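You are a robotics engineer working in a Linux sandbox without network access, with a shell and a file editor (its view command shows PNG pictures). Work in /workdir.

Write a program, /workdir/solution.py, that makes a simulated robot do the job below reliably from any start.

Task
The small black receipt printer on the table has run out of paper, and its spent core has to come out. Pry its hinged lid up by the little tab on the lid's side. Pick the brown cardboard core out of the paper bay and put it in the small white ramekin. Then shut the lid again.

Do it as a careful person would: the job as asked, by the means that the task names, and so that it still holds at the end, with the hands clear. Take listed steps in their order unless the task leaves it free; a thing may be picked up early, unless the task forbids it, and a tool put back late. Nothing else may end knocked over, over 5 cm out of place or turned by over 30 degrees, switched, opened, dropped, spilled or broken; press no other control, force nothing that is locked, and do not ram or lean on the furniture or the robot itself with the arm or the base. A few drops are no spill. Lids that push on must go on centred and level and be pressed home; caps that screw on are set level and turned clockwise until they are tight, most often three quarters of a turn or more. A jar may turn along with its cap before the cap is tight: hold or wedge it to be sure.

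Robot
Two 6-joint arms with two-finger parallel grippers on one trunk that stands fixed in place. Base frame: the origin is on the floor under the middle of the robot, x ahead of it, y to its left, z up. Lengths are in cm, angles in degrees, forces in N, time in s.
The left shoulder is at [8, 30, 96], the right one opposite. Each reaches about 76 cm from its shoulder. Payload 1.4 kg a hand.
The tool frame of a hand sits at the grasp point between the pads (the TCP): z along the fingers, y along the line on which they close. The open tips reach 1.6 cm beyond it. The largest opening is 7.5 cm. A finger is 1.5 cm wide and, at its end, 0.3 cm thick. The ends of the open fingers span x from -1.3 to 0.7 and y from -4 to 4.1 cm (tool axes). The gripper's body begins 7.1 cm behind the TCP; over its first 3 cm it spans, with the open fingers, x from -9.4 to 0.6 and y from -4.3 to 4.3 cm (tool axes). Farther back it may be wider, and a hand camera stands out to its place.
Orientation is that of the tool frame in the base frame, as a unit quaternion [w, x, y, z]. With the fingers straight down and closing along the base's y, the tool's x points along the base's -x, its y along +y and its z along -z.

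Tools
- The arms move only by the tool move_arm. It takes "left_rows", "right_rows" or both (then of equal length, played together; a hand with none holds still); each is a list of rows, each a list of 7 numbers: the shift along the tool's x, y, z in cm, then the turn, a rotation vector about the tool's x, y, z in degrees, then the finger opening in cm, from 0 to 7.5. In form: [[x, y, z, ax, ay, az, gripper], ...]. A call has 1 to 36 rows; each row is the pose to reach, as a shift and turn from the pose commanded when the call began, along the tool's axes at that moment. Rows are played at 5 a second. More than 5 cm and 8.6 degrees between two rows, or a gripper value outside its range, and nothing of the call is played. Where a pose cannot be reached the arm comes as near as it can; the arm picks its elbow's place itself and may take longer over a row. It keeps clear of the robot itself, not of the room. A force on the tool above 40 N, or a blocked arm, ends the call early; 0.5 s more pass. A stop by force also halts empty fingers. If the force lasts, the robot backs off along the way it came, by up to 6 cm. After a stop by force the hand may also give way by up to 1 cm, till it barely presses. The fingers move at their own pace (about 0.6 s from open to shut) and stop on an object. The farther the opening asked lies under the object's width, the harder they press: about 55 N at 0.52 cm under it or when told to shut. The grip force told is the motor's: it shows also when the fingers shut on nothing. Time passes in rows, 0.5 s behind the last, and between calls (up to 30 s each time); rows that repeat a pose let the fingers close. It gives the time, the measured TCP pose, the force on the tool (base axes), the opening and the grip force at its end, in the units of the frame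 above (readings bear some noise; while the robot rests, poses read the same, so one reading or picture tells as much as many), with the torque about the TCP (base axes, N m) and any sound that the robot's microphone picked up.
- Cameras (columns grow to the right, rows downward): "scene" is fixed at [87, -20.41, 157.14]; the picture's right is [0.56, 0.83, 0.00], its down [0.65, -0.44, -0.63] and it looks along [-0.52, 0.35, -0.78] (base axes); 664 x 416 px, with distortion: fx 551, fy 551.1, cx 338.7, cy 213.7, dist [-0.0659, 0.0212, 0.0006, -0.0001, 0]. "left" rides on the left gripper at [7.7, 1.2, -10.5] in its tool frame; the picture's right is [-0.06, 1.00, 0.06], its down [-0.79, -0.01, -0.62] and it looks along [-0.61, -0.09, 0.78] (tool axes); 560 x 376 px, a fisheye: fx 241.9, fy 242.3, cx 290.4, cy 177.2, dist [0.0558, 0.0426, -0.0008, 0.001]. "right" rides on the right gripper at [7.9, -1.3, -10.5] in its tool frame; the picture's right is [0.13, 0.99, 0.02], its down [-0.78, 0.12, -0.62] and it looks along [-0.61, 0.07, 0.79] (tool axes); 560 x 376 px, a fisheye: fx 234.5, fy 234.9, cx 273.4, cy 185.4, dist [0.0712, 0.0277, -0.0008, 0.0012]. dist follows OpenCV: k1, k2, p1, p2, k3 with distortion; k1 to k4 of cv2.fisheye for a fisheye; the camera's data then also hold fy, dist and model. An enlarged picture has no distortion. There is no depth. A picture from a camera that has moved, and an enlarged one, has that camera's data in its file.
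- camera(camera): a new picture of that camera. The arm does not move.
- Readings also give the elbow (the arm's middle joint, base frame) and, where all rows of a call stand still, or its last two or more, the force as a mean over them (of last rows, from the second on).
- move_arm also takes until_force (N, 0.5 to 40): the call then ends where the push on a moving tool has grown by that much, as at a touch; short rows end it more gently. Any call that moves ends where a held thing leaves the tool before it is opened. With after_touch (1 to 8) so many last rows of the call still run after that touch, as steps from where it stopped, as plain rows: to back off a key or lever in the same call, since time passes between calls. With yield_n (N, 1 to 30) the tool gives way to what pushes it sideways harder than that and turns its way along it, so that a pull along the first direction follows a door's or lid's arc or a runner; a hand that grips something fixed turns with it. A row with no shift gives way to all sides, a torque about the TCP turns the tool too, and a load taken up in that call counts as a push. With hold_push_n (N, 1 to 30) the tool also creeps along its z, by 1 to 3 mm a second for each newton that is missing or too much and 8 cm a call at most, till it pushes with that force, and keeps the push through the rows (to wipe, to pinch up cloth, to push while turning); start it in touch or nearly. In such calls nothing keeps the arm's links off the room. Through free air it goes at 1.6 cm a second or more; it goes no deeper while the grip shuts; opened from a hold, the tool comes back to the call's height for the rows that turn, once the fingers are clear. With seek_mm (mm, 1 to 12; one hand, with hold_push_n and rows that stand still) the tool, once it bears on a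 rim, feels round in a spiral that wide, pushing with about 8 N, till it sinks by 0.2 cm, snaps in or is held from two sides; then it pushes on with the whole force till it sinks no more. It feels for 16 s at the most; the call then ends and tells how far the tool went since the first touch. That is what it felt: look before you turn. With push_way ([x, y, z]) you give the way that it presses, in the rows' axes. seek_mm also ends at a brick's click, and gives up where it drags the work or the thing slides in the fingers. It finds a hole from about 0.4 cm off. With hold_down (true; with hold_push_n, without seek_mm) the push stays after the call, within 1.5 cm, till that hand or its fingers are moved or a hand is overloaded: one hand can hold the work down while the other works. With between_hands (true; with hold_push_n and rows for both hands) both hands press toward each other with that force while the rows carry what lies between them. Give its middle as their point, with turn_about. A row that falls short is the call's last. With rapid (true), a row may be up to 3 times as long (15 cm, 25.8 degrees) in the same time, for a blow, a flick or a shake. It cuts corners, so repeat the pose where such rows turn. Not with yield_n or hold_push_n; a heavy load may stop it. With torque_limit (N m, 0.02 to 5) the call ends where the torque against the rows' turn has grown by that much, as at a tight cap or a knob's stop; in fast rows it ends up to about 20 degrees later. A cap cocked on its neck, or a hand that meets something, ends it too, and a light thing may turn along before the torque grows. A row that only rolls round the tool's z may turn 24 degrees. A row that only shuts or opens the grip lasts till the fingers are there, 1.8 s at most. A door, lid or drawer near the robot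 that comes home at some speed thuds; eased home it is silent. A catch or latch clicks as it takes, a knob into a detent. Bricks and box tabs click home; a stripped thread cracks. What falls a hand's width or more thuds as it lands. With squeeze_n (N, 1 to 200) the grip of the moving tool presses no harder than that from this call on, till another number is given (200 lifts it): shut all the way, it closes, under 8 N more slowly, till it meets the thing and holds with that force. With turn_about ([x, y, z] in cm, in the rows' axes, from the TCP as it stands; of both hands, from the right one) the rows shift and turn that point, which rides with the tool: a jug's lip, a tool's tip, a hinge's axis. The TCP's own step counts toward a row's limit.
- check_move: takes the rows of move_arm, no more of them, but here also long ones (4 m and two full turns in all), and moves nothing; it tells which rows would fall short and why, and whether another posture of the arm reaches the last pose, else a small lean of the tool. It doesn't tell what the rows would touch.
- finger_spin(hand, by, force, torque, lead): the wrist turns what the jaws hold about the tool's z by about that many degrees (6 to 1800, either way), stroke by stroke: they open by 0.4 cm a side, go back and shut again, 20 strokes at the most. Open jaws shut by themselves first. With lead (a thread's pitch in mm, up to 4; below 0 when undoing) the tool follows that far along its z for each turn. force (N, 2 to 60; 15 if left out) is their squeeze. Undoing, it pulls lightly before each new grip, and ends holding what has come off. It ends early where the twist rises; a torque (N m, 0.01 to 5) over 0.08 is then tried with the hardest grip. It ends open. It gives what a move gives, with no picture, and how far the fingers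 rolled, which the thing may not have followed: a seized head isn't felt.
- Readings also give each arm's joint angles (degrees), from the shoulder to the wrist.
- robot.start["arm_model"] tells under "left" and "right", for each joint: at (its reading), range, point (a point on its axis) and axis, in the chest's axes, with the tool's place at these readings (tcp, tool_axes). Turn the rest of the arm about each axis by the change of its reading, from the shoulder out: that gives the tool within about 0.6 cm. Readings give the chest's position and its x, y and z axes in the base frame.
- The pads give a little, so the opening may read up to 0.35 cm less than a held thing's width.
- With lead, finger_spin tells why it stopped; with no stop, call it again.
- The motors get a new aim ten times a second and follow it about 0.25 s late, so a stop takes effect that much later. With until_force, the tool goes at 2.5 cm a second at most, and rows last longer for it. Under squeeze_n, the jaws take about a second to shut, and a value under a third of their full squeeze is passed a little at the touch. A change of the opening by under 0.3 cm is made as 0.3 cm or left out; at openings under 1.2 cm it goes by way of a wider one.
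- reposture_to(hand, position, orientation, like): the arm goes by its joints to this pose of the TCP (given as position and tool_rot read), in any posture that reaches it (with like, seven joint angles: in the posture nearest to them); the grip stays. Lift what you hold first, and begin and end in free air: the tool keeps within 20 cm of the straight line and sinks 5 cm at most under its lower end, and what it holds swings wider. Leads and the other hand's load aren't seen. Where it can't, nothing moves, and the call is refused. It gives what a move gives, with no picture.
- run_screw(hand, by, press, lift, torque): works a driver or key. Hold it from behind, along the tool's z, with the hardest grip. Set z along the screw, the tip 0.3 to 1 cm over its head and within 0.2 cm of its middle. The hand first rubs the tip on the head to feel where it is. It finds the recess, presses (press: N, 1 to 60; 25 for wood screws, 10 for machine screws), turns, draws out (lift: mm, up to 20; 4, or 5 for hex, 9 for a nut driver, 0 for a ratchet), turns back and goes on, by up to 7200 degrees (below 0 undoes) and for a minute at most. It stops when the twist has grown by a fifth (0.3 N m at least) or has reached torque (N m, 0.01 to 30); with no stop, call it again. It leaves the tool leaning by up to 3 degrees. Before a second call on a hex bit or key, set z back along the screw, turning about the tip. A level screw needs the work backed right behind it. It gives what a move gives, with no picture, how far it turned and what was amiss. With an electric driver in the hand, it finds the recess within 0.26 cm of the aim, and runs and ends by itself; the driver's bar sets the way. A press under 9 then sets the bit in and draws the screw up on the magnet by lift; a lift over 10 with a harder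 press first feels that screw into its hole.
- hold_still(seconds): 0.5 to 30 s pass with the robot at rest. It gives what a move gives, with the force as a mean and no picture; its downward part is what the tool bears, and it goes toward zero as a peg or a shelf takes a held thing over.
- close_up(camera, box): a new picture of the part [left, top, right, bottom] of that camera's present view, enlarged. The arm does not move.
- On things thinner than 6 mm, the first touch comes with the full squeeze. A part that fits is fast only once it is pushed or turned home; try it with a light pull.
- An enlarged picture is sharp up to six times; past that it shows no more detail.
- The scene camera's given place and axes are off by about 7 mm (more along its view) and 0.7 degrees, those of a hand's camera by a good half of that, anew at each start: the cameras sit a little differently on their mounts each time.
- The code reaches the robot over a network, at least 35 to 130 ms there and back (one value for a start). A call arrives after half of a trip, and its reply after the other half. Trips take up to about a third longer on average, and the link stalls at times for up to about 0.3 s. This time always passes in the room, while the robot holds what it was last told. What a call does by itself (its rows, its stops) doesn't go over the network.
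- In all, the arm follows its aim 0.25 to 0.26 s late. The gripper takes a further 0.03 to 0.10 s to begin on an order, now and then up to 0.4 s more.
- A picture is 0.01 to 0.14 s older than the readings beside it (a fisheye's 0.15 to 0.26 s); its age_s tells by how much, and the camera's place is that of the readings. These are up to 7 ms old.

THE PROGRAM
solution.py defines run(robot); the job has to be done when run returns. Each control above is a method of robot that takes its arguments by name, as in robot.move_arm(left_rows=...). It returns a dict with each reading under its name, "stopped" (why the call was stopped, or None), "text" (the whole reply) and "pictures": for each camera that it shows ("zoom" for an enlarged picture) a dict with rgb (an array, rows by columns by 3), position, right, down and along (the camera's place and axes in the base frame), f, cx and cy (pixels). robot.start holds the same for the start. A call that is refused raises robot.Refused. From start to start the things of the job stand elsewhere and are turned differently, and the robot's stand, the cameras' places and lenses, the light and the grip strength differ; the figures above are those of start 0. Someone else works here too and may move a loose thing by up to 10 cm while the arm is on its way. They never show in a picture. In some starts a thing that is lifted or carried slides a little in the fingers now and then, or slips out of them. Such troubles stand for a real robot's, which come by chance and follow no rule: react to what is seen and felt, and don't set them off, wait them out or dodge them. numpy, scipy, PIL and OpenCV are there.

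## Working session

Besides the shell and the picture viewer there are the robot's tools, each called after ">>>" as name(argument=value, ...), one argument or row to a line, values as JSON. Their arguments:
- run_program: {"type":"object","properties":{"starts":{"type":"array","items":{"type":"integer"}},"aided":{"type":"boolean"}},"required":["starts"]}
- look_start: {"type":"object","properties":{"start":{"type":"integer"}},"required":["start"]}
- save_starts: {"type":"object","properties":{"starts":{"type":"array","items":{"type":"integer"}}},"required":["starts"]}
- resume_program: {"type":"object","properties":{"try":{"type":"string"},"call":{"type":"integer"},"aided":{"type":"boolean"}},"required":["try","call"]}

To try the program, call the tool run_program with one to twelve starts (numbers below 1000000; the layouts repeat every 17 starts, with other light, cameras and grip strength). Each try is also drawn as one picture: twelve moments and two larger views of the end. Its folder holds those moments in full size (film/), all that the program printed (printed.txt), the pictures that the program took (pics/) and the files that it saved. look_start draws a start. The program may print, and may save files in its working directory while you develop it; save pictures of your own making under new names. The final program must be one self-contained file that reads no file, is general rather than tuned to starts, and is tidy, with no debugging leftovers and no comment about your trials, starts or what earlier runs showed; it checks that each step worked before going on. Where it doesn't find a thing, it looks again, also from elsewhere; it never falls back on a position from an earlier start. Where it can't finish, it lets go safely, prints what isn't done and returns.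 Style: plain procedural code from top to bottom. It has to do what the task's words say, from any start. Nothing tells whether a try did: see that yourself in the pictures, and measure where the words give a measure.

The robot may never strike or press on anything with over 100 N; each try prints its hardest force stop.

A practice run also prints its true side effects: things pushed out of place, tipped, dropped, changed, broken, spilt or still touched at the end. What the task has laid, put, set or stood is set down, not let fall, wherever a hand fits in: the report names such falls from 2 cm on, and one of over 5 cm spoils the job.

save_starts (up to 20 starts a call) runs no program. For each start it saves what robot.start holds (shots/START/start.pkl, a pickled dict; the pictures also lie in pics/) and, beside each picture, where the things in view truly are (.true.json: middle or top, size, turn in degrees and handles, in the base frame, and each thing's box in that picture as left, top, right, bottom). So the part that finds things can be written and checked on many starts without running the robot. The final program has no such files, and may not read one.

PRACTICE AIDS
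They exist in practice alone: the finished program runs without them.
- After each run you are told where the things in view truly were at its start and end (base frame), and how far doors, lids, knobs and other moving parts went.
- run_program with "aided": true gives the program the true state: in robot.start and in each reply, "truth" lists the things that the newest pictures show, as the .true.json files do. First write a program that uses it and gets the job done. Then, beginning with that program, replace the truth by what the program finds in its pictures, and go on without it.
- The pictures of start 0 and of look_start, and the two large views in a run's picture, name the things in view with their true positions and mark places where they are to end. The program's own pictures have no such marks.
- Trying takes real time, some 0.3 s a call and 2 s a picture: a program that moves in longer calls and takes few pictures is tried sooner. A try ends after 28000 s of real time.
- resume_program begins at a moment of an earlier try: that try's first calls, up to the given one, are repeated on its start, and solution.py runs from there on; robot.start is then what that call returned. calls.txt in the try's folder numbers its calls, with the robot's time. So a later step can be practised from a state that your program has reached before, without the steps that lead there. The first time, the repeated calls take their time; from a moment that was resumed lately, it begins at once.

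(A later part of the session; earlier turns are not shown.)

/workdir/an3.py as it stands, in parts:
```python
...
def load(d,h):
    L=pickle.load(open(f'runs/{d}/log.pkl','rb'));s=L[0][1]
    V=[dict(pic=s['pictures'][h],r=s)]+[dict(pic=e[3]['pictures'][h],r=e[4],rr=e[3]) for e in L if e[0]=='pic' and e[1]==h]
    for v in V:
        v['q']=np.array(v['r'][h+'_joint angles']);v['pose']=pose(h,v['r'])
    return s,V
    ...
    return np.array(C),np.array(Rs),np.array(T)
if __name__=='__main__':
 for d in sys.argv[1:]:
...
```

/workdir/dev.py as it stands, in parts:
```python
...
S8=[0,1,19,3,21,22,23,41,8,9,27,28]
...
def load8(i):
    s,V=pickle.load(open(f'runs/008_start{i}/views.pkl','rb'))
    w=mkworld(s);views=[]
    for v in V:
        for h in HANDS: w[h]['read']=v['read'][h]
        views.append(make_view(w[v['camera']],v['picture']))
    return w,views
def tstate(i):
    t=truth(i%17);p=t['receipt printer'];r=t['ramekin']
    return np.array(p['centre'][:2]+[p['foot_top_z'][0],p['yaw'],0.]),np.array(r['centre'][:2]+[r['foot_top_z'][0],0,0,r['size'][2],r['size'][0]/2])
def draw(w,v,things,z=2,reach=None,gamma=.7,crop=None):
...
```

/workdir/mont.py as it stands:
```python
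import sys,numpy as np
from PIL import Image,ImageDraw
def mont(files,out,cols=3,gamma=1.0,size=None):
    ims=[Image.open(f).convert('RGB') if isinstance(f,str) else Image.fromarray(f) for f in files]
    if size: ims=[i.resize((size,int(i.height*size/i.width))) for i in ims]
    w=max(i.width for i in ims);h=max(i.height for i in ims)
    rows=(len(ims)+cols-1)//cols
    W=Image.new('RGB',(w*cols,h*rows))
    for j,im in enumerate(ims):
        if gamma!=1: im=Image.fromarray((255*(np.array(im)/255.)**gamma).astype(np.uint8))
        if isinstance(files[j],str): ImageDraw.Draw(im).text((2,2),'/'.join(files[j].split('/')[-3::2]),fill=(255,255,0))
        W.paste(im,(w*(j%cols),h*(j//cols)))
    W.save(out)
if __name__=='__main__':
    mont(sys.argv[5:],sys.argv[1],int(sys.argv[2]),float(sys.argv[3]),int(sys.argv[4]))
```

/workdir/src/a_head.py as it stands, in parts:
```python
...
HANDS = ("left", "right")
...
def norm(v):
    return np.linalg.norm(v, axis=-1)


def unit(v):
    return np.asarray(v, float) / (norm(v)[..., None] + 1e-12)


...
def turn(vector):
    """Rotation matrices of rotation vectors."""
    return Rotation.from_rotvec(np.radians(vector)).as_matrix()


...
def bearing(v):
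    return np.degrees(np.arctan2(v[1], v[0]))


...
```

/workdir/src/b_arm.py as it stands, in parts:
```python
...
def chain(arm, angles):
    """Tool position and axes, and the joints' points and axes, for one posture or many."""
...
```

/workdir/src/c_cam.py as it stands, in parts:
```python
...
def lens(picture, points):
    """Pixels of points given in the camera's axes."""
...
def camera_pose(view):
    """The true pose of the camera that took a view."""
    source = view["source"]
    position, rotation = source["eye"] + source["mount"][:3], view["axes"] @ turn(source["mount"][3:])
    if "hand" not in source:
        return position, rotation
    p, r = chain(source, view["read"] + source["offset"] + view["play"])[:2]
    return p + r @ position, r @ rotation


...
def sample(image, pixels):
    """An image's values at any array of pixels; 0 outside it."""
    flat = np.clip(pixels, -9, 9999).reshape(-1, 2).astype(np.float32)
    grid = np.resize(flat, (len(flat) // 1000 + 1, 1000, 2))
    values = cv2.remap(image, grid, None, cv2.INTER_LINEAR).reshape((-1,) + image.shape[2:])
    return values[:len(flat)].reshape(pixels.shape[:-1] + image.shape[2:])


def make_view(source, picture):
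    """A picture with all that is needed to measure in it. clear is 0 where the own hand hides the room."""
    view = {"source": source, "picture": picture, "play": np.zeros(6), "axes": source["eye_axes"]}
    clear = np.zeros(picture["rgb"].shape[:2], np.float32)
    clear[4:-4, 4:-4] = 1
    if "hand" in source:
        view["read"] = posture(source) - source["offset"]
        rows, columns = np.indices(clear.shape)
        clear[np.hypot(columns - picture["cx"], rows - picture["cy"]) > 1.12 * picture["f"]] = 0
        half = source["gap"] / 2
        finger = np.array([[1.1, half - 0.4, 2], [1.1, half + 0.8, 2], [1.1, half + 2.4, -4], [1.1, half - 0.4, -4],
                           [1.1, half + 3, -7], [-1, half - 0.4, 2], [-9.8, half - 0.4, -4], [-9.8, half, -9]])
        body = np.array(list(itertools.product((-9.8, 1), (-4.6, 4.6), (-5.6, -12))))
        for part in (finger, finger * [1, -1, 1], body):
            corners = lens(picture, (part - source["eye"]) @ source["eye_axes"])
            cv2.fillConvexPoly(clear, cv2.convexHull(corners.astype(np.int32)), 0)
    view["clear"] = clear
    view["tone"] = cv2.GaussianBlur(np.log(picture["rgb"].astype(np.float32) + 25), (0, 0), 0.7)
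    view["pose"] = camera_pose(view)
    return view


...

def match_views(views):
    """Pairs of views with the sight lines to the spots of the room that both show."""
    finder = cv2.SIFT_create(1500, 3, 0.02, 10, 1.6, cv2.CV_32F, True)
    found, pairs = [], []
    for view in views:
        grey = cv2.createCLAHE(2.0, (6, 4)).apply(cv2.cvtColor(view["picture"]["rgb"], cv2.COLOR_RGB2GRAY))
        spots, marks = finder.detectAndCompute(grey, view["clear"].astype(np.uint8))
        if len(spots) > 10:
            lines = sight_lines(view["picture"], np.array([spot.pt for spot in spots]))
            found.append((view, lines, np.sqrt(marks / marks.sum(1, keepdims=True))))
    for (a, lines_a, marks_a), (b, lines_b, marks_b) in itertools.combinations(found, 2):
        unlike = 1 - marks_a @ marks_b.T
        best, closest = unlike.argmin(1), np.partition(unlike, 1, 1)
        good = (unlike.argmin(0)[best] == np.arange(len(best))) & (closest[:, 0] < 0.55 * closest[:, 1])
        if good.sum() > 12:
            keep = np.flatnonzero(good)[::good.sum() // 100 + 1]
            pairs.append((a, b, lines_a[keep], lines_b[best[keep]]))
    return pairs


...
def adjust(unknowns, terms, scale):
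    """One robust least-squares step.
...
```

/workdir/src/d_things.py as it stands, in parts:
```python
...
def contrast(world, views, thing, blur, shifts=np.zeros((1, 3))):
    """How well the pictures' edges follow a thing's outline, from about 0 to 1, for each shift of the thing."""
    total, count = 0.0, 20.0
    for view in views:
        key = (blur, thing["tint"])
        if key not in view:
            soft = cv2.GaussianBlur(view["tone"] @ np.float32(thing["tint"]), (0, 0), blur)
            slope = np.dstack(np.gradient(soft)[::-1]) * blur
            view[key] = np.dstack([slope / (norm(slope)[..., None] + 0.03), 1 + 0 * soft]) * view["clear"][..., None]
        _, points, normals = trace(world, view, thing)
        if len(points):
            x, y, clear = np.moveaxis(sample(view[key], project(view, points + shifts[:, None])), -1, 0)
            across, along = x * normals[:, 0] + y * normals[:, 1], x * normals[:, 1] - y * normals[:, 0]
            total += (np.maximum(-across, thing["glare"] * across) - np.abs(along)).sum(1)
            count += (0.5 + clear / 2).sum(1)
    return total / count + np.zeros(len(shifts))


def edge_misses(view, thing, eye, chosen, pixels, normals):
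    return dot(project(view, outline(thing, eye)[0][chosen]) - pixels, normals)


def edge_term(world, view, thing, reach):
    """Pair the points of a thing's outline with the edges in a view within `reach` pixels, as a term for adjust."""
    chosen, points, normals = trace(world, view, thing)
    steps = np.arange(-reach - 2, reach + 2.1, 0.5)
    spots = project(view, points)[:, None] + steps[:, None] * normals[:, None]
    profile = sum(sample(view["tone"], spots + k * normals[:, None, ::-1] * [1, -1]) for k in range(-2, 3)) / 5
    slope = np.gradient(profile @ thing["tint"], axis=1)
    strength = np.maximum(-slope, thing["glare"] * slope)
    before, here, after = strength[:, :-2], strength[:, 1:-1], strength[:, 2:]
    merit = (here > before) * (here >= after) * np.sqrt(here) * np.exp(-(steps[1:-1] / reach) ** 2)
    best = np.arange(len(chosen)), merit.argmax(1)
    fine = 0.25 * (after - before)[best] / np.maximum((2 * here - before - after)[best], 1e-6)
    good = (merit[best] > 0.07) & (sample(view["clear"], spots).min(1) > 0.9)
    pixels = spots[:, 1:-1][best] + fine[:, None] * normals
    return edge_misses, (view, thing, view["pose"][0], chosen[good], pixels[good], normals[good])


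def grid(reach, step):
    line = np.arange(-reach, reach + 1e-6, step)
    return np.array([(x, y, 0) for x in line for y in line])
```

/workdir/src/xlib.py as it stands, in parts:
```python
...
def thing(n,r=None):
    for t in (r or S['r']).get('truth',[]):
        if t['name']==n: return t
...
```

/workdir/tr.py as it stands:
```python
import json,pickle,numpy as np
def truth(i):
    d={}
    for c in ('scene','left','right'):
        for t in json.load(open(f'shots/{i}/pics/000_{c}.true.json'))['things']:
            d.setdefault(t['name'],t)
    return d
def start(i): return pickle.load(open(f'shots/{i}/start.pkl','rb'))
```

View /workdir/v/m.png

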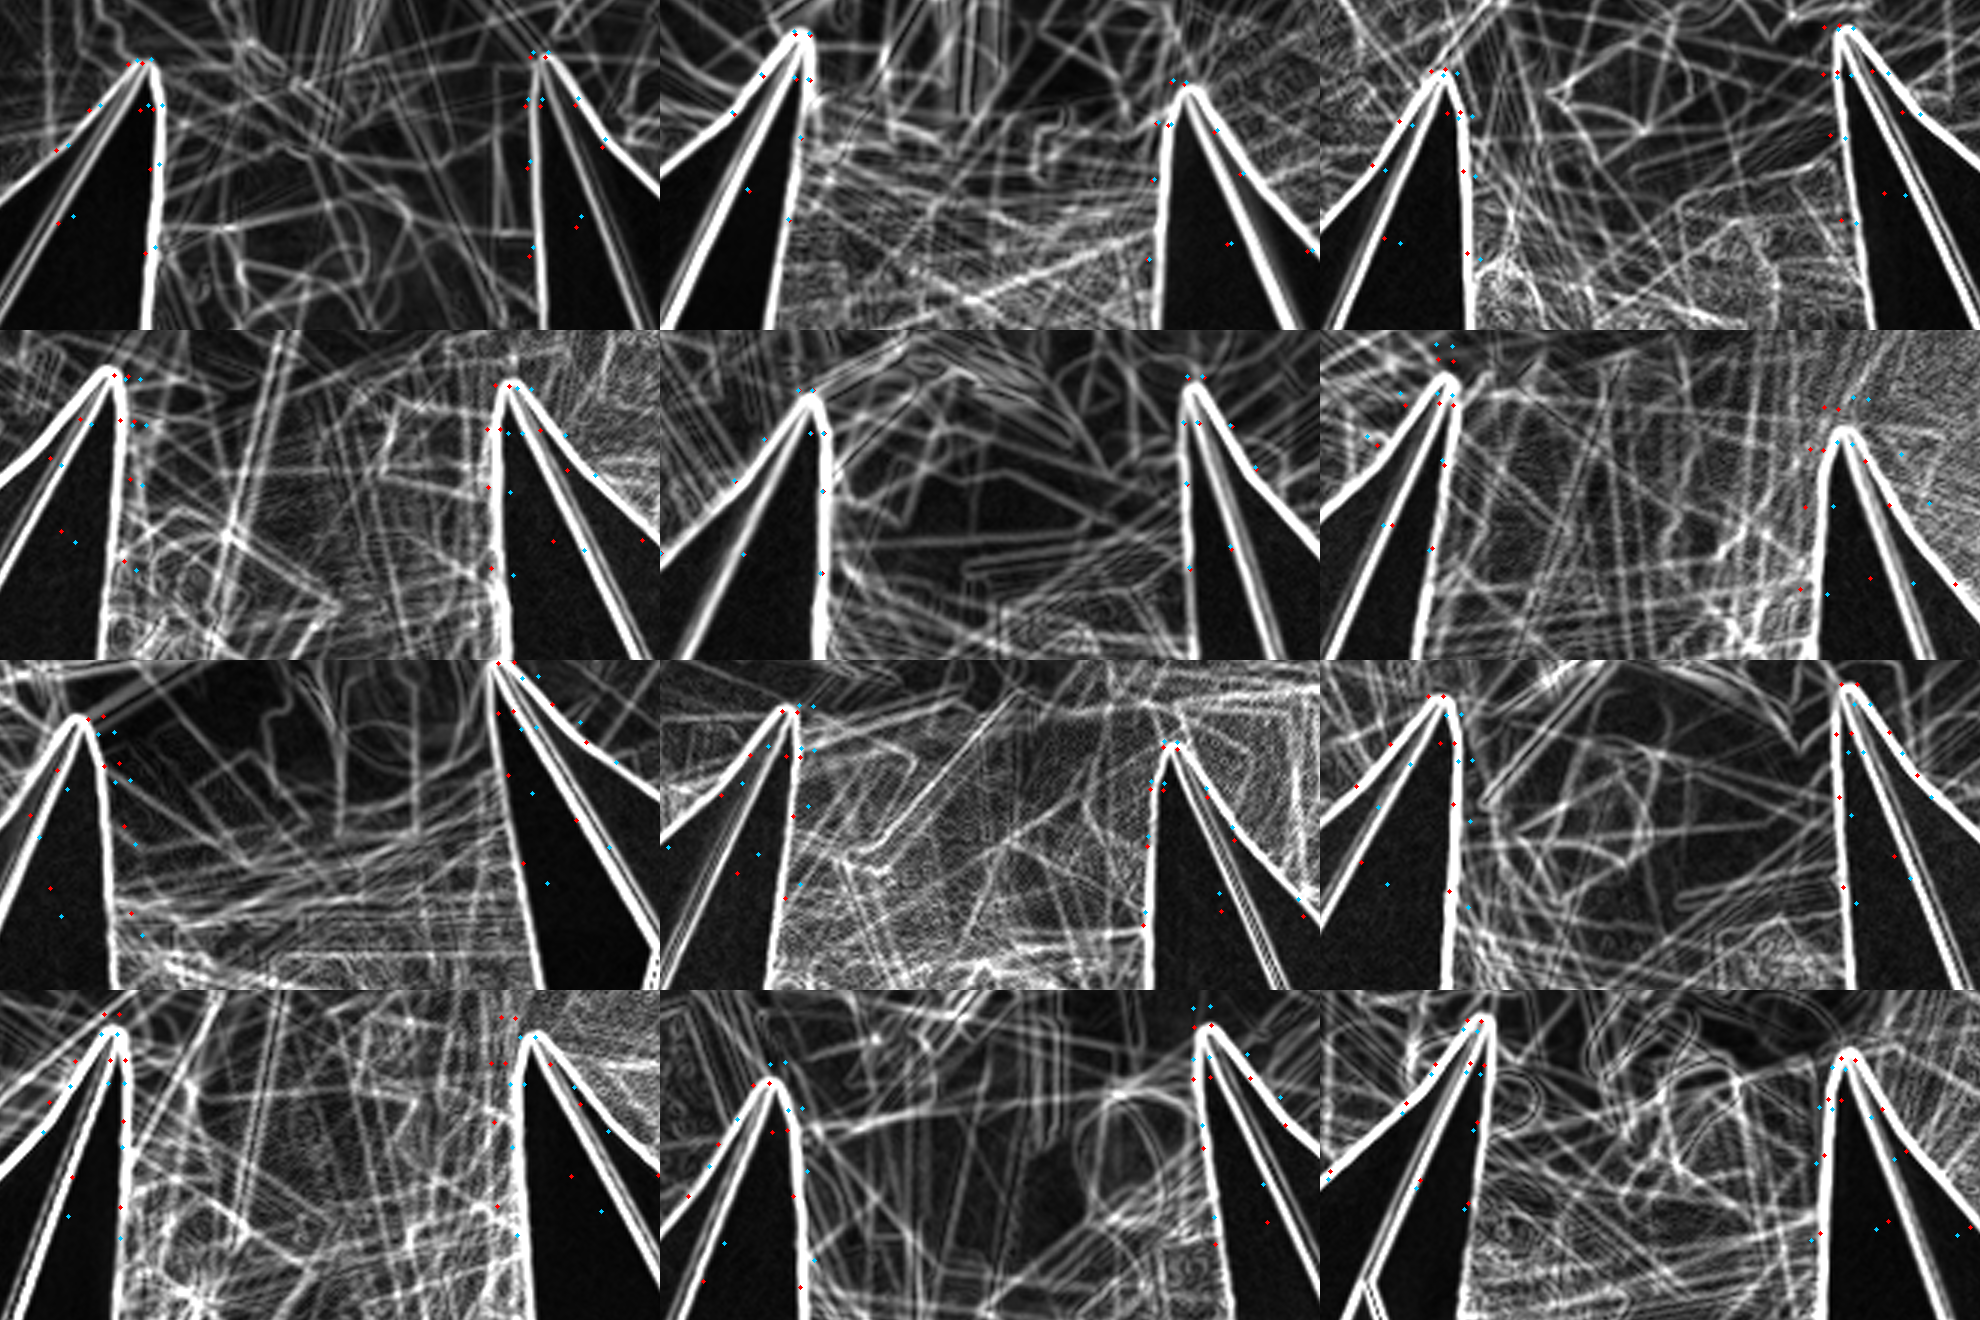

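```bash
cd /workdir && cat > t7.py <<'E'
from dev import *
from scipy.optimize import minimize
F=np.array([(.65,1.5,-3),(.65,.75,-1.2),(.65,.55,0),(.65,.3,1.6),(.65,0,1.6),(-.45,0,1.6),(-1.3,0,.7),(-2.4,0,-.6),(-4.4,0,-2.8)])
def pts(F):
    p=np.linspace(F[:-1],F[1:],6,endpoint=False).reshape(-1,3)+[0,3.75,0];return np.r_[p,p*[1,-1,1]]
D=[]
for i in S8:
    w,V,P=pickle.load(open(f'v/fi{i}.pkl','rb'))
    for h in HANDS:
        a=w[h];vs=[v for v in V if v['source'] is a]
        g=np.mean([norm(np.dstack(np.gradient(np.sqrt(cv2.GaussianBlur(v['picture']['rgb'].mean(2),(0,0),.7)+25))))**.5 for v in vs],0).astype(np.float32)
        D.append([a,vs[0]['picture'],g,np.zeros(3)])
def sc(d,F,S): return sample(d[2],lens(d[1],(pts(F)-d[0]['eye']-S[:,None])@d[0]['eye_axes'])).mean(1)
cube=np.array(list(itertools.product(range(-12,13),repeat=3)))
for it in range(3):
    for d in D:
        d[3]=np.zeros(3)
        for st in (.1,.015): S=d[3]+st*cube;d[3]=S[sc(d,F,S).argmax()]
    S=np.array([d[3] for d in D]);print(S.mean(0),S.std(0),np.mean([sc(d,F,d[3][None]) for d in D]))
    idx=[(0,1),(1,1),(2,1),(3,1),(3,2),(4,2),(5,0),(6,0),(7,0),(8,0)]
    def mk(x):
        G=F.copy()
        for k,v in zip(idx,x): G[k]+=v
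        return G
    r=minimize(lambda x:-np.mean([sc(d,mk(x),d[3][None]) for d in D])+.01*x@x,np.zeros(len(idx)),method='Powell',options=dict(maxiter=2,xtol=1e-2))
    F=mk(r.x);print(F.round(2).tolist())
M=np.array([d[0]['mount'][:3]+np.cross(np.radians(d[0]['eye_axes']@d[0]['mount'][3:]),-d[0]['eye']) for d in D])
print(np.c_[S,M]);print((S-M).mean(0),(S-M).std(0))
E
python3 t7.py
```

```text
[-0.06  0.04  0.2 ] [0.33 0.22 0.38] 1.0166732
[[0.65, 1.54, -3.0], [0.65, 0.78, -1.2], [0.65, 0.53, 0.0], [0.65, 0.27, 1.56], [0.65, 0.0, 1.57], [-0.5, 0.0, 1.6], [-1.4, 0.0, 0.7], [-2.29, 0.0, -0.6], [-3.83, 0.0, -2.8]]
[-0.05  0.04  0.19] [0.33 0.21 0.38] 1.0508999
[[0.65, 1.54, -3.0], [0.65, 0.77, -1.2], [0.65, 0.53, 0.0], [0.65, 0.26, 1.57], [0.65, 0.0, 1.55], [-0.53, 0.0, 1.6], [-1.36, 0.0, 0.7], [-2.31, 0.0, -0.6], [-3.76, 0.0, -2.8]]
[-0.05  0.04  0.18] [0.33 0.21 0.38] 1.0518602
[[0.65, 1.54, -3.0], [0.65, 0.77, -1.2], [0.65, 0.53, 0.0], [0.65, 0.26, 1.57], [0.65, 0.0, 1.55], [-0.52, 0.0, 1.6], [-1.36, 0.0, 0.7], [-2.31, 0.0, -0.6], [-3.74, 0.0, -2.8]]
[[-0.09 -0.03  0.26 -0.05  0.12  0.26]
 [-0.18 -0.04  0.48  0.12 -0.   -0.1 ]
 [-0.22  0.1   0.36 -0.04  0.28 -0.1 ]
 [-0.36  0.4   0.33  0.16  0.35 -0.38]
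 [ 0.26  0.01 -0.03  0.01 -0.02  0.01]
 [ 0.82  0.01 -0.12  0.92  0.16 -0.89]
 [-0.29  0.53 -0.22 -0.02  0.29 -0.59]
 [-0.42  0.2   0.8  -0.18  0.19  0.58]
 [-0.29  0.27 -0.15 -0.42  0.28 -0.03]
 [-0.13 -0.07  0.07  0.14  0.14 -0.94]
 [ 0.    0.06  0.66 -0.06  0.14  0.72]
 [-0.23 -0.24 -0.23 -0.28 -0.12  0.05]
 [ 0.52 -0.18 -0.13  0.76 -0.12 -0.61]
 [-0.23 -0.29  0.76 -0.12 -0.22  0.24]
 [-0.17  0.12  0.48 -0.09  0.19  0.25]
 [ 0.    0.03 -0.46  0.27 -0.02 -1.22]
 [ 0.44  0.26 -0.32  0.39  0.27 -0.29]
 [-0.53  0.    0.33 -0.31 -0.01 -0.06]
 [ 0.    0.39  0.89 -0.18  0.32  0.94]
 [ 0.45 -0.04  0.24  0.58  0.09 -0.51]
 [-0.56 -0.1   0.34 -0.31 -0.11 -0.33]
 [ 0.    0.04 -0.24  0.36  0.12 -1.28]
 [ 0.12  0.    0.37  0.62  0.27 -0.88]
 [-0.04 -0.39 -0.16 -0.16 -0.25  0.05]]
[-0.14 -0.05  0.39] [0.2  0.11 0.42]
```

```bash
cd /workdir && python3 - <<'E'
import re
p='src/c_cam.py';s=open(p).read()
s=s.replace('''    source = view["source"]
    position, rotation = source["eye"] + source["mount"][:3], view["axes"] @ turn(source["mount"][3:])
    if "hand" not in source:
        return position, rotation
    p, r = chain(source, view["read"] + source["offset"] + view["play"])[:2]
    return p + r @ position, r @ rotation
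''','''    source = view["source"]
    position, twist = source["eye"] + source["mount"][:3], turn(source["mount"][3:])
    if "hand" not in source:
        return position, twist @ source["eye_axes"]
    p, r = chain(source, view["read"] + source["offset"] + view["play"])[:2]
    return p + r @ twist @ position, r @ twist @ source["eye_axes"]
''')
s=s.replace(', "axes": source["eye_axes"]}','}')
s=s.replace('cv2.GaussianBlur(np.log(picture["rgb"].astype(np.float32) + 25), (0, 0), 0.7)','cv2.GaussianBlur(picture["rgb"] + np.float32(25), (0, 0), 0.7)')
s=s.replace('''def match_views(''','''def seat_camera(arm, views):
    """Correct the camera's place on the hand by the outline of the open fingers, which all its views share."""
    corners = np.array([[0.65, 5.32, -3], [0.65, 4.55, -1.2], [0.65, 4.31, 0], [0.65, 4.04, 1.57], [0.65, 3.78, 1.57],
                        [-0.52, 3.78, 1.6], [-1.36, 3.78, 0.7], [-2.31, 3.78, -0.6], [-3.74, 3.78, -2.8]])
    points = np.linspace(corners[:-1], corners[1:], 6, endpoint=False).reshape(-1, 3)
    points = np.concatenate([points, points * [1, -1, 1]])
    edges = sum(norm(np.dstack(np.gradient(view["tone"].mean(2) ** 0.5))) ** 0.5 for view in views)
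    for step in (0.12, 0.015):
        eyes = arm["eye"] + step * np.array(list(itertools.product(range(-12, 13), repeat=3)))
        pixels = lens(views[0]["picture"], (points - eyes[:, None]) @ arm["eye_axes"])
        arm["eye"] = eyes[sample(edges, pixels).sum(1).argmax()]
    for view in views:
        view["pose"] = camera_pose(view)


def match_views(''')
open(p,'w').write(s)
p='src/d_things.py';s=open(p).read()
s=s.replace('soft = cv2.GaussianBlur(view["tone"] @','soft = cv2.GaussianBlur(np.log(view["tone"]) @')
s=s.replace('''for k in range(-2, 3)) / 5
    slope = np.gradient(profile @ thing["tint"], axis=1)''','''for k in range(-2, 3))
    slope = np.gradient(profile / (profile.mean(1, keepdims=True) + 1) @ thing["tint"], axis=1)''')
open(p,'w').write(s)
E
cat > t5.py <<'E'
from dev import *
PLAY=[.2,.15,.15,.2,.2,.3]
def unk(w,V): return [(w[h],'offset',0,[1,1,1,3,3,3]) for h in HANDS]+[(w[h],'mount',0,[.05,.03,.07,.35,.35,.35]) for h in HANDS]+[(w['scene'],'mount',0,[.8]*3+[.6]*3)]+[(v,'play',0,PLAY) for v in V[1:]]
if __name__=='__main__':
  W=[]
  for i in S8:
    w,V=load8(i);t=time.time()
    for h in HANDS: seat_camera(w[h],[v for v in V if v['source'] is w[h]])
    P=match_views(V[1:]);M=[(match_misses,p) for p in P]
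    for sc in (30,15,8,4,2,1): adjust(unk(w,V),M,sc)
    tp,tr=tstate(i);pr=w['printer']={'state':tp.copy(),'tint':(-.33,-.33,-.33),'glare':.8};s0=pr['state'].copy();T=[];E=[]
    for h in HANDS:
        vs=[v for v in V if v['source'] is w[h]];G=grid(4,1);C=[]
        for dy in (-10,-5,0,5,10):
            pr['state']=s0+[0,0,0,dy,0];s=contrast(w,vs,pr,3,G);C.append((s.max(),*(pr['state']+np.r_[G[s.argmax()],0,0])))
        pr['state']=np.array(max(C)[1:])
        U=[(pr,'state',pr['state'].copy(),[3,3,1,10,.01])]
        for reach in (10,8,6,4,3): adjust(U,[edge_term(w,v,pr,reach) for v in vs],max(1,reach/3))
        T+=[edge_term(w,v,pr,4) for v in vs];E.append(pr['state'][:4]-tp[:4])
    U=unk(w,V)+[(pr,'state',tp,[3,3,3,9,.01])]
    for sc in (10,4,2): adjust(U,M+T,sc)
    for reach in (6,4,3,3,2,2): e=adjust(U,M+[edge_term(w,v,pr,reach) for v in V[1:]],max(1,reach/3))
    print(i,*E,pr['state']-tp,'%.1f'%(time.time()-t),np.array([contrast(w,[v],pr,1)[0] for v in V]))
    for v in V:
        for k in [k for k in v if isinstance(k,tuple)]: del v[k]
    pickle.dump((w,V,P),open(f'v/fi{i}.pkl','wb'))
    W.append([np.r_[w[h]['offset'],w[h]['mount']] for h in HANDS]+[np.r_[V[1+k]['play'],V[8+k]['play']] for k in range(7)])
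  print(np.mean(W,0));print(np.std(W,0)[:2])
E
export OMP_NUM_THREADS=1 OPENBLAS_NUM_THREADS=1; rm v/cal*.pkl v/co*.pkl; python3 t5.py
```

```text
0 [-0.07  1.02  0.22  0.65] [ 0.36  1.01 -0.08  0.21] [0.47 1.34 0.75 0.56 0.  ] 5.9 [-0.04  0.17  0.34  0.38  0.41  0.21  0.22  0.27  0.37  0.37  0.45  0.4   0.3   0.41  0.27]
1 [ 0.77 -0.38 -0.34 -2.97] [-0.08 -0.65 -0.24 -0.58] [ 0.46 -0.95 -0.11 -1.33 -0.  ] 5.7 [-0.04  0.33  0.25  0.45  0.31  0.29  0.33  0.26  0.34  0.28  0.38  0.28  0.2   0.28  0.35]
19 [-0.34  0.84 -0.09 -3.08] [-0.16  0.9  -0.15  3.18] [-0.18  0.85 -0.18  1.    0.  ] 6.0 [0.2  0.21 0.22 0.3  0.24 0.08 0.34 0.25 0.25 0.24 0.29 0.19 0.16 0.25 0.24]
3 [-0.05  0.76  0.02  0.04] [-0.97  0.07 -0.21  1.25] [-0.52 -0.94  0.07 -1.22 -0.  ] 5.9 [0.07 0.37 0.21 0.39 0.39 0.3  0.35 0.25 0.29 0.27 0.27 0.31 0.1  0.24 0.3 ]
21 [-0.25  1.24 -0.17 -1.4 ] [-0.05  0.86 -0.25  0.34] [ 0.46  1.2  -0.6   0.79  0.  ] 6.7 [0.07 0.23 0.23 0.35 0.33 0.17 0.3  0.31 0.2  0.24 0.28 0.3  0.17 0.27 0.28]
22 [-0.74 -0.28 -0.18 -0.63] [-0.72 -0.25 -0.4   0.19] [-0.46 -0.36  0.51 -0.08 -0.  ] 5.8 [0.17 0.28 0.21 0.37 0.46 0.24 0.38 0.37 0.38 0.24 0.38 0.41 0.26 0.39 0.33]
23 [ 0.21 -0.69 -0.07 -2.13] [ 0.09 -0.62 -0.4  -0.23] [ 0.57 -1.04  0.28 -0.59 -0.  ] 5.8 [0.05 0.34 0.25 0.38 0.36 0.14 0.36 0.29 0.2  0.3  0.35 0.28 0.16 0.24 0.26]
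41 [ 0.08  0.5  -0.35 -0.17] [ 0.13  0.66 -0.56  1.09] [ 0.51  0.55 -0.36  0.87 -0.  ] 6.6 [0.01 0.4  0.31 0.41 0.37 0.38 0.32 0.23 0.27 0.24 0.36 0.44 0.19 0.22 0.25]
8 [ 0.17  0.2  -0.06  0.44] [-0.01  0.44  0.07  1.08] [ 0.38  0.17  0.51  0.5  -0.  ] 6.3 [0.16 0.34 0.2  0.41 0.41 0.22 0.43 0.36 0.32 0.28 0.37 0.4  0.29 0.32 0.33]
9 [-0.34  0.79  0.18 -2.44] [-0.15  1.63  0.01  3.31] [-0.13  1.06  0.59  1.41  0.  ] 6.6 [0.14 0.19 0.13 0.28 0.27 0.16 0.29 0.25 0.27 0.24 0.31 0.22 0.19 0.29 0.24]
27 [ 0.96  0.73 -0.35 -0.09] [ 0.65  0.43 -0.47 -2.14] [1.36 0.47 0.12 0.25 0.  ] 6.0 [0.07 0.35 0.2  0.34 0.38 0.21 0.41 0.29 0.32 0.3  0.35 0.41 0.24 0.35 0.39]
28 [ 0.19 -2.47 -0.01 -2.02] [ 0.39 -2.61 -0.2  -2.99] [ 0.55 -2.51  0.17 -2.64 -0.  ] 6.0 [0.01 0.18 0.27 0.35 0.39 0.25 0.22 0.3  0.35 0.28 0.41 0.39 0.25 0.42 0.12]
[[ 0.1  -0.4   0.3  -0.45  0.76 -0.13 -0.01  0.01 -0.    0.03 -0.16 -0.06]
 [ 0.12 -0.4  -0.04 -0.35  0.44  0.43 -0.01  0.01 -0.04  0.18  0.02 -0.11]
 [-0.05 -0.03  0.02  0.03  0.07  0.03 -0.09 -0.03 -0.01 -0.02  0.06  0.1 ]
 [ 0.16  0.12  0.09  0.04  0.1  -0.11  0.05  0.03  0.01  0.03  0.12 -0.16]
 [ 0.08 -0.01 -0.01  0.02  0.07 -0.11  0.03 -0.01  0.01  0.    0.11 -0.12]
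 [ 0.03 -0.03 -0.04 -0.02  0.05  0.06  0.02 -0.02  0.02  0.07 -0.05 -0.1 ]
 [-0.03 -0.01  0.01 -0.05 -0.06 -0.2   0.06  0.02  0.02 -0.03 -0.06 -0.09]
 [-0.03 -0.05 -0.04 -0.09 -0.22  0.13  0.05 -0.03 -0.04 -0.06 -0.12  0.14]
 [-0.15 -0.01 -0.01  0.06 -0.01  0.21 -0.11  0.03 -0.01  0.   -0.06  0.22]]
[[1.21 0.41 0.67 2.39 1.32 2.1  0.02 0.   0.02 0.22 0.15 0.06]
 [1.26 0.44 0.37 1.97 1.17 2.22 0.01 0.01 0.04 0.19 0.26 0.09]]
```

```bash
cd /workdir && cat > t8.py <<'E'
from t5 import *
W=[];A=[]
for i in S8:
    w,V,P=pickle.load(open(f'v/fi{i}.pkl','rb'));tp,tr=tstate(i);s0=w['printer']['state'].copy()
    for h in HANDS:
        a=w[h];vs=[v for v in V if v['source'] is a]
        pr=w['printer']=dict(w['printer'],state=s0.copy())
        M=[(match_misses,p) for p in P if p[0]['source'] is a and p[1]['source'] is a]
        U=[(a,'offset',0,[.01,2,2,3,3,3]),(a,'mount',0,[.05,.03,.07,.35,.35,.35]),(pr,'state',tp,[9,9,9,19,.01])]+[(v,'play',0,PLAY) for v in vs]
        T=[edge_term(w,v,pr,4) for v in vs]
        for sc in (4,4,2): adjust(U,M+T,sc)
        for reach in (6,4,3,3,2,2,2): e=adjust(U,M+[edge_term(w,v,pr,reach) for v in vs],max(1,reach/3))
        d=pr['state']-tp;r=tp[:3]-a['points'][0];j1=bearing(pr['state'][:3]-a['points'][0])-bearing(r)
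        print(i,h[0],d[:4],'j1 %.2f yaw-j1 %.2f rad %.2f'%(j1,d[3]-j1,d[:2]@unit(r[:2])),a['offset'],a['mount'][3:],'%.2f'%contrast(w,vs,pr,1)[0],np.std([v['play'] for v in vs],0))
        W.append([v['play'] for v in vs])
print(np.mean(W,0));print(np.std(W,0));print(np.array([v['read'] for v in vs]));print(a['points'],a['axes'],a['range'])
E
export OMP_NUM_THREADS=1 OPENBLAS_NUM_THREADS=1; python3 t8.py
```

```text
0 l [ 0.21  0.84  1.   -0.06] j1 0.75 yaw-j1 -0.80 rad -0.24 [ 0.   -0.86 -0.61  1.58  2.86  1.11] [ 0.45  0.12 -0.16] 0.41 [0.15 0.08 0.07 0.06 0.1  0.12]
0 r [0.68 0.91 0.92 0.1 ] j1 0.45 yaw-j1 -0.35 rad 1.02 [ 0.   -0.8  -0.4  -1.19 -1.49  0.93] [ 0.09 -0.2  -0.05] 0.33 [0.1  0.08 0.07 0.07 0.17 0.17]
1 l [ 1.44 -0.03  0.75 -0.52] j1 0.82 yaw-j1 -1.34 rad 1.10 [-0.   -1.82  1.38 -3.93  0.06 -0.91] [ 0.31 -0.27 -0.13] 0.34 [0.08 0.01 0.03 0.04 0.15 0.29]
1 r [-0.15  0.29 -0.32  0.45] j1 0.37 yaw-j1 0.09 rad -0.04 [ 0.   -0.02  0.22  0.03 -0.66  0.81] [ 0.28  0.11 -0.08] 0.38 [0.11 0.05 0.05 0.08 0.09 0.16]
19 l [-0.75  0.29  0.94 -0.07] j1 -0.23 yaw-j1 0.17 rad -0.75 [-0.   -1.07  0.88  2.07  1.52  1.73] [ 0.38 -0.16 -0.13] 0.29 [0.08 0.03 0.05 0.04 0.19 0.24]
19 r [ 0.36 -0.49 -0.36 -0.49] j1 -0.60 yaw-j1 0.12 rad 0.22 [ 0.   -0.7   1.83 -2.36  1.12  0.57] [ 0.02  0.26 -0.12] 0.31 [0.18 0.13 0.08 0.14 0.13 0.1 ]
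3 l [0.88 0.74 0.36 0.24] j1 0.98 yaw-j1 -0.74 rad 0.21 [ 0.    0.03 -1.11  0.19  2.62 -1.94] [-0.15  0.07  0.04] 0.30 [0.04 0.06 0.06 0.05 0.05 0.1 ]
3 r [-1.25  0.57  0.08  1.12] j1 1.04 yaw-j1 0.08 rad -0.99 [-0.    0.19 -0.26  2.97 -1.54  0.37] [-0.01 -0.26 -0.06] 0.38 [0.09 0.08 0.04 0.04 0.08 0.15]
21 l [-0.26  0.42  0.23 -0.32] j1 0.14 yaw-j1 -0.46 rad -0.47 [ 0.   -1.23  1.88  0.31  1.99 -0.49] [-0.09 -0.14 -0.02] 0.30 [0.08 0.07 0.05 0.05 0.12 0.17]
21 r [ 0.97 -0.58 -0.83 -0.95] j1 -0.84 yaw-j1 -0.11 rad 0.75 [ 0.    0.38 -0.08 -1.96  1.53  0.51] [ 0.5  -0.14 -0.21] 0.32 [0.12 0.07 0.07 0.07 0.09 0.12]
22 l [0.11 0.54 1.12 0.56] j1 0.48 yaw-j1 0.08 rad -0.18 [ 0.   -1.31  0.23  1.31  1.84 -0.22] [-0.03 -0.38 -0.13] 0.39 [0.09 0.02 0.04 0.06 0.2  0.24]
22 r [-0.64 -0.51  0.26  0.1 ] j1 -0.14 yaw-j1 0.24 rad -0.81 [ 0.   -0.15 -0.42  3.02  1.55 -0.54] [ 0.1  -0.44 -0.07] 0.39 [0.07 0.04 0.04 0.06 0.08 0.1 ]
23 l [ 1.   -0.4   1.22 -0.3 ] j1 0.29 yaw-j1 -0.58 rad 1.02 [-0.   -1.79  0.96 -2.35  0.42  5.71] [-0.03 -0.09 -0.06] 0.31 [0.08 0.04 0.04 0.06 0.21 0.22]
23 r [ 0.57 -0.37  0.5   0.12] j1 -0.56 yaw-j1 0.67 rad 0.43 [-0.   -0.64 -0.56 -0.51  0.19 -4.27] [-0.09  0.18 -0.09] 0.36 [0.07 0.05 0.03 0.05 0.1  0.13]
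41 l [-0.17 -0.03 -0.58  0.01] j1 -0.12 yaw-j1 0.13 rad -0.13 [-0.    0.45 -0.2   0.03  0.17 -2.74] [ 0.04 -0.12 -0.05] 0.32 [0.1  0.07 0.03 0.04 0.04 0.15]
41 r [ 1.01 -0.2  -0.12  0.25] j1 -0.61 yaw-j1 0.87 rad 0.83 [-0.   -0.72  0.44 -2.37  0.52  0.83] [ 0.13  0.21 -0.08] 0.40 [0.12 0.07 0.05 0.05 0.08 0.15]
8 l [ 0.1  -0.28  0.86 -0.17] j1 -0.16 yaw-j1 -0.01 rad 0.24 [ 0.   -1.61  0.94 -0.55 -0.65 -0.65] [ 0.06 -0.11 -0.03] 0.40 [0.07 0.06 0.05 0.06 0.13 0.21]
8 r [0.17 0.29 0.15 0.62] j1 0.18 yaw-j1 0.43 rad 0.28 [ 0.   -0.78  0.32 -0.43 -0.18  3.24] [0.1  0.31 0.04] 0.40 [0.1  0.02 0.03 0.04 0.11 0.1 ]
9 l [-1.83 -0.63  1.3  -0.39] j1 -1.43 yaw-j1 1.04 rad -1.03 [-0.   -1.58  1.16  3.19 -1.08 -0.33] [-0.23 -0.31 -0.05] 0.31 [0.08 0.03 0.05 0.05 0.19 0.26]
9 r [0.68 0.17 0.35 0.56] j1 -0.06 yaw-j1 0.62 rad 0.70 [ 0.   -0.91  0.35 -1.72 -0.15  1.41] [ 0.45  0.25 -0.14] 0.28 [0.11 0.07 0.04 0.08 0.16 0.13]
27 l [ 0.68 -0.21  1.28 -0.86] j1 0.19 yaw-j1 -1.05 rad 0.68 [-0.   -1.79  0.27 -1.38  0.04 -2.53] [-0.36 -0.13 -0.02] 0.41 [0.09 0.03 0.02 0.05 0.15 0.21]
27 r [ 1.71 -0.13 -0.03 -0.07] j1 -0.84 yaw-j1 0.77 rad 1.48 [ 0.   -0.26 -0.47 -3.44  0.25 -3.37] [ 0.27 -0.13 -0.15] 0.37 [0.09 0.06 0.05 0.08 0.12 0.19]
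28 l [ 2.08 -0.39  0.85 -0.57] j1 0.58 yaw-j1 -1.15 rad 2.01 [-0.   -1.23 -0.58 -4.5  -1.05 -0.76] [ 0.13 -0.24 -0.11] 0.37 [0.16 0.09 0.05 0.07 0.08 0.17]
28 r [-0.59 -0.57  0.12 -0.59] j1 -0.21 yaw-j1 -0.38 rad -0.79 [ 0.   -0.45 -0.25  2.8   2.57  3.83] [-0.01  0.08  0.12] 0.33 [0.11 0.02 0.02 0.04 0.03 0.13]
[[-0.08 -0.04 -0.01  0.01  0.07  0.08]
 [ 0.12  0.06  0.04 -0.    0.16 -0.18]
 [ 0.04  0.    0.01  0.02  0.07 -0.12]
 [ 0.03 -0.01  0.    0.02 -0.01 -0.04]
 [ 0.03  0.    0.   -0.02 -0.07 -0.08]
 [ 0.   -0.03 -0.03 -0.05 -0.19  0.14]
 [-0.14  0.01 -0.01  0.03 -0.03  0.2 ]]
[[0.06 0.04 0.05 0.05 0.04 0.08]
 [0.08 0.08 0.05 0.04 0.13 0.15]
 [0.07 0.04 0.03 0.07 0.06 0.1 ]
 [0.06 0.05 0.05 0.07 0.05 0.12]
 [0.07 0.03 0.04 0.04 0.04 0.16]
 [0.06 0.06 0.05 0.07 0.08 0.07]
 [0.07 0.06 0.04 0.06 0.08 0.1 ]]
[[ 21.3    7.22  92.4   46.04  76.34 -18.6 ]
 [ 52.7   24.05  78.29  51.18 122.21   2.4 ]
 [ 27.4   32.67  60.29  59.4   86.51  30.4 ]
 [ 13.3   31.67  72.38  51.97  65.58  68.3 ]
 [  9.9    1.48 145.98 -24.66  61.15  81.8 ]
 [  2.7   39.27  70.17  51.42  42.44  22.9 ]
 [ 15.2   40.18  50.28  67.65  61.69 -28.8 ]]
[[  5.99 -30.    91.9 ]
 [  7.99 -30.01  95.99]
 [ 19.9  -30.07 119.55]
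 [ 44.1  -30.19 112.46]
 [ 48.08 -30.21 105.07]
 [ 44.15 -30.15 101.53]] [[ 0.    0.    1.  ]
 [ 0.    1.    0.  ]
 [ 0.    1.    0.  ]
 [ 0.    1.    0.  ]
 [-1.    0.   -0.  ]
 [ 0.    0.01 -1.  ]] [[-148.  -88.    2.  -88.    2. -118.]
 [ 173.  118.  175.   88.  178.  118.]]
```

```bash
cd /workdir && sed -i 's/t=truth(i%17)/t=truth(i if i<35 or i in(37,41) else i%17)/' dev.py && cat > t9.py <<'E'
from t5 import *
import dev
G={'b':np.zeros(17),'sag':np.zeros(6),'dir':np.zeros(6)}
B0=BLOCKS.copy();R0=ROUNDING.copy()
def setb():
    b=G['b'];B=B0.copy();R=R0.copy()
    B[0,1,1]+=b[0];B[0,1,2]+=b[1];B[1,0,1]+=b[2];B[1,1,2]+=b[3];B[2,0,1]+=b[4];B[2,0,2]+=b[5]
    B[2,:,0]+=[-b[6],b[6]];B[3,0,0]+=b[7];B[3,:,1]+=[-b[8],b[8]];B[3,:,2]+=[-b[9],b[9]];R[:3]+=b[10:13];B[2,1,1]+=b[13];B[0,:,0]+=[-b[14],b[14]];B[0,0,1]+=b[15];B[1,:,0]+=[-b[16],b[16]]
    BLOCKS[:]=B;ROUNDING[:]=R
def em(view,thing,*a):
    G['b']=thing['b'];setb();return edge_misses(view,thing,*a)
def cp(view):
    s=view['source'];tw=turn(s['mount'][3:])
    p,r=chain(s,view['read']+s['offset']+view['play']+s['dir']*view['sg']+s['gain']*view['dq'])[:2]
    return p+s['base']+r@tw@(s['eye']+s['mount'][:3]),r@tw@s['eye_axes']
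dev.camera_pose=cp
sol=np.linalg.solve;cap=[]
def fake(H,g): cap.append((H,g));return 0*g
D=[]
for i in S8:
    w,V,P=pickle.load(open(f'v/fi{i}.pkl','rb'));tp,tr=tstate(i);pr=w['printer'];pr['b']=np.zeros(17);V=V[1:]
    U=[(pr,'b',0,[.7]*17),(pr,'state',tp,[.03,.03,.03,.3,.01])]
    for h in HANDS:
        a=w[h];vs=[v for v in V if v['source'] is a];Q=np.array([v['read'] for v in vs])
        for v,d in zip(vs,np.diff(Q,axis=0,prepend=[[-5.,-12,100,60,90,0]])): v['sg']=np.tanh(d);v['dq']=np.radians(v['read']-Q.mean(0))
        a['base']=np.zeros(3);a['dir']=np.zeros(6);a['gain']=np.zeros(6)
        U+=[(a,'offset',0,[.7,.7,.7,3,3,3]),(a,'mount',0,[.05,.03,.07,.35,.35,.35]),(a,'base',0,[1,1,1]),(a,'dir',0,[.2]*6),(a,'gain',0,[.5]*6)]+[(v,'play',0,[.1]*6) for v in vs]
    M=[(match_misses,p) for p in P]
    T=[edge_term(w,v,pr,4) for v in V]
    for sc in (20,10,4,2): adjust(U[1:],M+T,sc)
    for reach in (6,4,3): adjust(U[1:],M+[edge_term(w,v,pr,reach) for v in V],max(1,reach/3))
    D.append((w,V,M,U))
for it in range(7):
    cap.clear();np.linalg.solve=fake
    for w,V,M,U in D:
        G['b']=w['printer']['b'];setb()
        adjust(U,M+[(em,edge_term(w,v,w['printer'],3 if it<3 else 2)[1]) for v in V],1 if it<4 else .7)
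    np.linalg.solve=sol;n=17
    Hs=sum(H[:n,:n]-H[:n,n:]@sol(H[n:,n:],H[n:,:n]) for H,g in cap);gs=sum(g[:n]-H[:n,n:]@sol(H[n:,n:],g[n:]) for H,g in cap)
    x=sol(Hs,gs)
    for (w,V,M,U),(H,g) in zip(D,cap):
        d=np.r_[x,sol(H[n:,n:],g[n:]-H[n:,:n]@x)]
        for o,k,_,_ in U: o[k]=o[k]-d[:len(o[k])];d=d[len(o[k]):]
        for v in V: v['pose']=cp(v)
    G['b']=w['printer']['b'];setb();print(G['b'])
print(BLOCKS.round(2).tolist(),ROUNDING)
A=np.array([np.r_[w[h]['offset'],w[h]['base'],w[h]['dir'],w[h]['gain'],w[h]['mount']] for w,_,_,_ in D for h in HANDS])
print(A[:,:21]);print(A.mean(0));print(A.std(0));print(np.std([v['play'] for d in D for v in d[1]],0))
print([round(contrast(w,V,w['printer'],1)[0],2) for w,V,_,_ in D[:4]])
w,V=D[2][:2];mont([draw(w,v,[w['printer']],2,2,crop=(400,380)) for v in V],f'v/m.png',5)
E
export OMP_NUM_THREADS=1 OPENBLAS_NUM_THREADS=1; python3 t9.py
```

```text
[ 0.03  0.06  0.01  0.04  0.04 -0.04 -0.01  0.06 -0.03  0.   -0.08  0.02  0.07  0.   -0.03  0.02 -0.02]
[ 0.06  0.1   0.01  0.04  0.07 -0.05 -0.02  0.1  -0.05  0.   -0.12  0.02  0.1   0.01 -0.05  0.04 -0.04]
[ 0.09  0.13  0.03 -0.    0.1  -0.07 -0.03  0.13 -0.05  0.01 -0.14  0.03  0.11  0.01 -0.07  0.08 -0.06]
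[ 0.12  0.15  0.04  0.01  0.12 -0.07 -0.05  0.17 -0.04  0.01 -0.13  0.03  0.12  0.02 -0.08  0.11 -0.08]
[ 0.14  0.16  0.05 -0.02  0.14 -0.08 -0.05  0.19 -0.02  0.01 -0.11  0.04  0.13  0.02 -0.08  0.14 -0.09]
[ 0.16  0.16  0.05 -0.02  0.15 -0.08 -0.06  0.21 -0.01  0.01 -0.1   0.04  0.13  0.02 -0.09  0.16 -0.1 ]
[ 0.33  0.17  0.22 -0.09  0.3  -0.1  -0.06  0.22 -0.03 -0.   -0.09 -0.06  0.15  0.18 -0.09  0.32 -0.12]
[[[-6.16, -8.68, 0.0], [6.16, -3.17, 11.67]], [[-6.13, -2.78, 0.0], [6.13, 9.0, 10.11]], [[-6.19, -2.4, 10.2], [6.19, 9.18, 11.8]], [[-7.18, -1.97, 11.05], [-6.2, 0.97, 11.55]]] [0.71 0.14 0.75 0.2 ]
[[ 0.21 -0.05 -0.19  1.14  2.61  1.25  0.51 -0.51 -0.17 -0.08 -0.03  0.07  0.   -0.04 -0.08 -0.07 -0.13 -0.03  0.21 -0.03 -0.04]
 [ 0.07 -0.13 -0.18 -1.49 -1.31  0.98 -0.12 -0.53 -0.36 -0.02 -0.02 -0.06  0.02 -0.03 -0.07  0.06 -0.22 -0.1   0.2   0.3   0.13]
 [ 0.06 -0.38  0.16 -2.8   0.18 -1.21 -0.68 -0.43  0.01 -0.07  0.02  0.06  0.03 -0.05 -0.1   0.12 -0.    0.09  0.16  0.12 -0.07]
 [-0.32 -0.22  0.41  0.11 -0.96  0.77  0.62 -0.2   0.05 -0.    0.04  0.1  -0.01 -0.09 -0.08  0.14  0.05 -0.27 -0.26  0.24 -0.08]
 [ 0.41 -0.    0.2   2.51  1.83  1.4   1.49 -0.3  -0.15 -0.06  0.    0.09  0.03 -0.04 -0.12  0.16 -0.2   0.12  0.25  0.28 -0.01]
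 [ 0.38  0.02 -0.03 -1.1   0.92  0.28  0.01 -0.14 -0.04 -0.05  0.03  0.14  0.09 -0.   -0.14  0.14 -0.04  0.28  0.32  0.53  0.2 ]
 [ 0.51 -0.24 -0.38 -0.16  2.53 -1.7  -0.02 -0.75 -0.32  0.    0.03 -0.08 -0.08 -0.02 -0.14 -0.04 -0.02 -0.23 -0.09  0.19  0.05]
 [-0.61  0.07 -0.21  2.89 -1.75  0.67  1.4  -0.41 -0.44 -0.05 -0.05  0.03 -0.   -0.06 -0.12  0.18 -0.01 -0.17 -0.04  0.36  0.09]
 [ 0.12 -0.15  0.39  1.88  2.04 -0.76  1.22 -0.8   0.09 -0.07  0.02  0.06 -0.09 -0.04 -0.06  0.07 -0.06 -0.29 -0.02  0.2  -0.13]
 [ 0.61  0.14 -0.14 -1.91  1.38  0.58 -0.3  -0.19  0.26 -0.01 -0.04 -0.01  0.03 -0.05 -0.05  0.24 -0.06  0.07  0.11  0.46 -0.05]
 [ 0.82  0.33 -0.15  1.39  1.68 -0.2   1.07  0.1   0.02 -0.06 -0.05  0.09  0.   -0.14 -0.14 -0.12  0.06 -0.04  0.01  0.16  0.02]
 [ 0.25 -0.05 -0.34  3.05  1.46 -0.4   1.32  0.36 -0.37 -0.02 -0.02 -0.    0.01 -0.   -0.04  0.05 -0.15 -0.05 -0.04  0.17 -0.02]
 [ 0.32 -0.48  0.09 -1.66  0.52  5.41 -0.18  0.32 -0.27 -0.05  0.04  0.07  0.07 -0.08 -0.06  0.25 -0.21 -0.06  0.13  0.37 -0.04]
 [ 0.01 -0.31 -0.25 -0.73  0.12 -4.33 -0.03  0.31 -0.28 -0.03 -0.   -0.05 -0.01 -0.02 -0.    0.13  0.12 -0.06 -0.01  0.31  0.02]
 [ 0.03  0.07 -0.04 -0.04  0.39 -2.76  0.38 -0.43  0.11  0.01  0.    0.05 -0.01 -0.01 -0.12  0.11 -0.2  -0.25 -0.09  0.3  -0.11]
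 [ 0.16 -0.1   0.14 -2.37  0.1   1.15 -0.5  -0.33  0.16 -0.06 -0.06  0.02  0.01 -0.03 -0.07  0.04  0.01  0.03  0.19  0.27  0.01]
 [ 0.23 -0.06  0.2  -0.06 -0.73 -0.62  0.71  0.28  0.14  0.01 -0.01  0.08 -0.   -0.08 -0.07 -0.26  0.07 -0.14 -0.04 -0.12 -0.12]
 [-0.23 -0.25  0.34 -0.76 -0.28  3.3   0.18 -0.15 -0.08 -0.05 -0.02  0.03  0.02 -0.01 -0.02  0.12 -0.07  0.01  0.19  0.3   0.01]
 [-0.2  -0.18  0.29  3.75 -0.76 -0.79  2.16  0.02 -0.33 -0.06  0.02  0.12  0.05 -0.03 -0.1   0.03  0.03  0.38  0.42  0.15 -0.01]
 [-0.19 -0.66  0.37 -1.55 -0.19  1.44 -0.09  0.   -0.25  0.01  0.07  0.08  0.01  0.   -0.05  0.24  0.    0.23  0.38  0.34 -0.02]
 [-0.18 -0.07 -0.11 -1.42  0.4  -2.56 -0.32 -0.45  0.09 -0.05  0.05  0.07  0.04 -0.03 -0.01  0.16  0.06  0.    0.03  0.31 -0.08]
 [ 0.12 -0.02 -0.3  -3.54  0.04 -3.34 -1.08 -0.02  0.1  -0.03 -0.03  0.01  0.03 -0.03 -0.1   0.23 -0.28 -0.27  0.11  0.33 -0.06]
 [ 0.05 -0.21 -0.05 -5.28 -1.3  -0.32 -1.46  0.55  0.09 -0.07 -0.06  0.03 -0.03 -0.06 -0.11  0.12  0.09 -0.25 -0.14  0.06 -0.14]
 [ 0.24  0.04 -0.26  2.45  2.47  3.92  1.15  0.53 -0.14 -0.06 -0.02  0.09  0.03 -0.06 -0.04  0.09 -0.08 -0.04  0.15  0.29 -0.09]]
[ 0.12 -0.12 -0.   -0.24  0.47  0.09  0.31 -0.13 -0.09 -0.04 -0.    0.05  0.01 -0.04 -0.08  0.09 -0.05 -0.04  0.09  0.25 -0.02 -0.01  0.01  0.    0.04 -0.09 -0.06]
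[0.31 0.21 0.25 2.22 1.26 2.19 0.86 0.37 0.2  0.03 0.03 0.05 0.04 0.03 0.04 0.12 0.11 0.18 0.17 0.14 0.08 0.01 0.01 0.01 0.22 0.2  0.07]
[0.05 0.04 0.03 0.02 0.04 0.03]
[np.float64(0.39), np.float64(0.39), np.float64(0.34), np.float64(0.36)]
```

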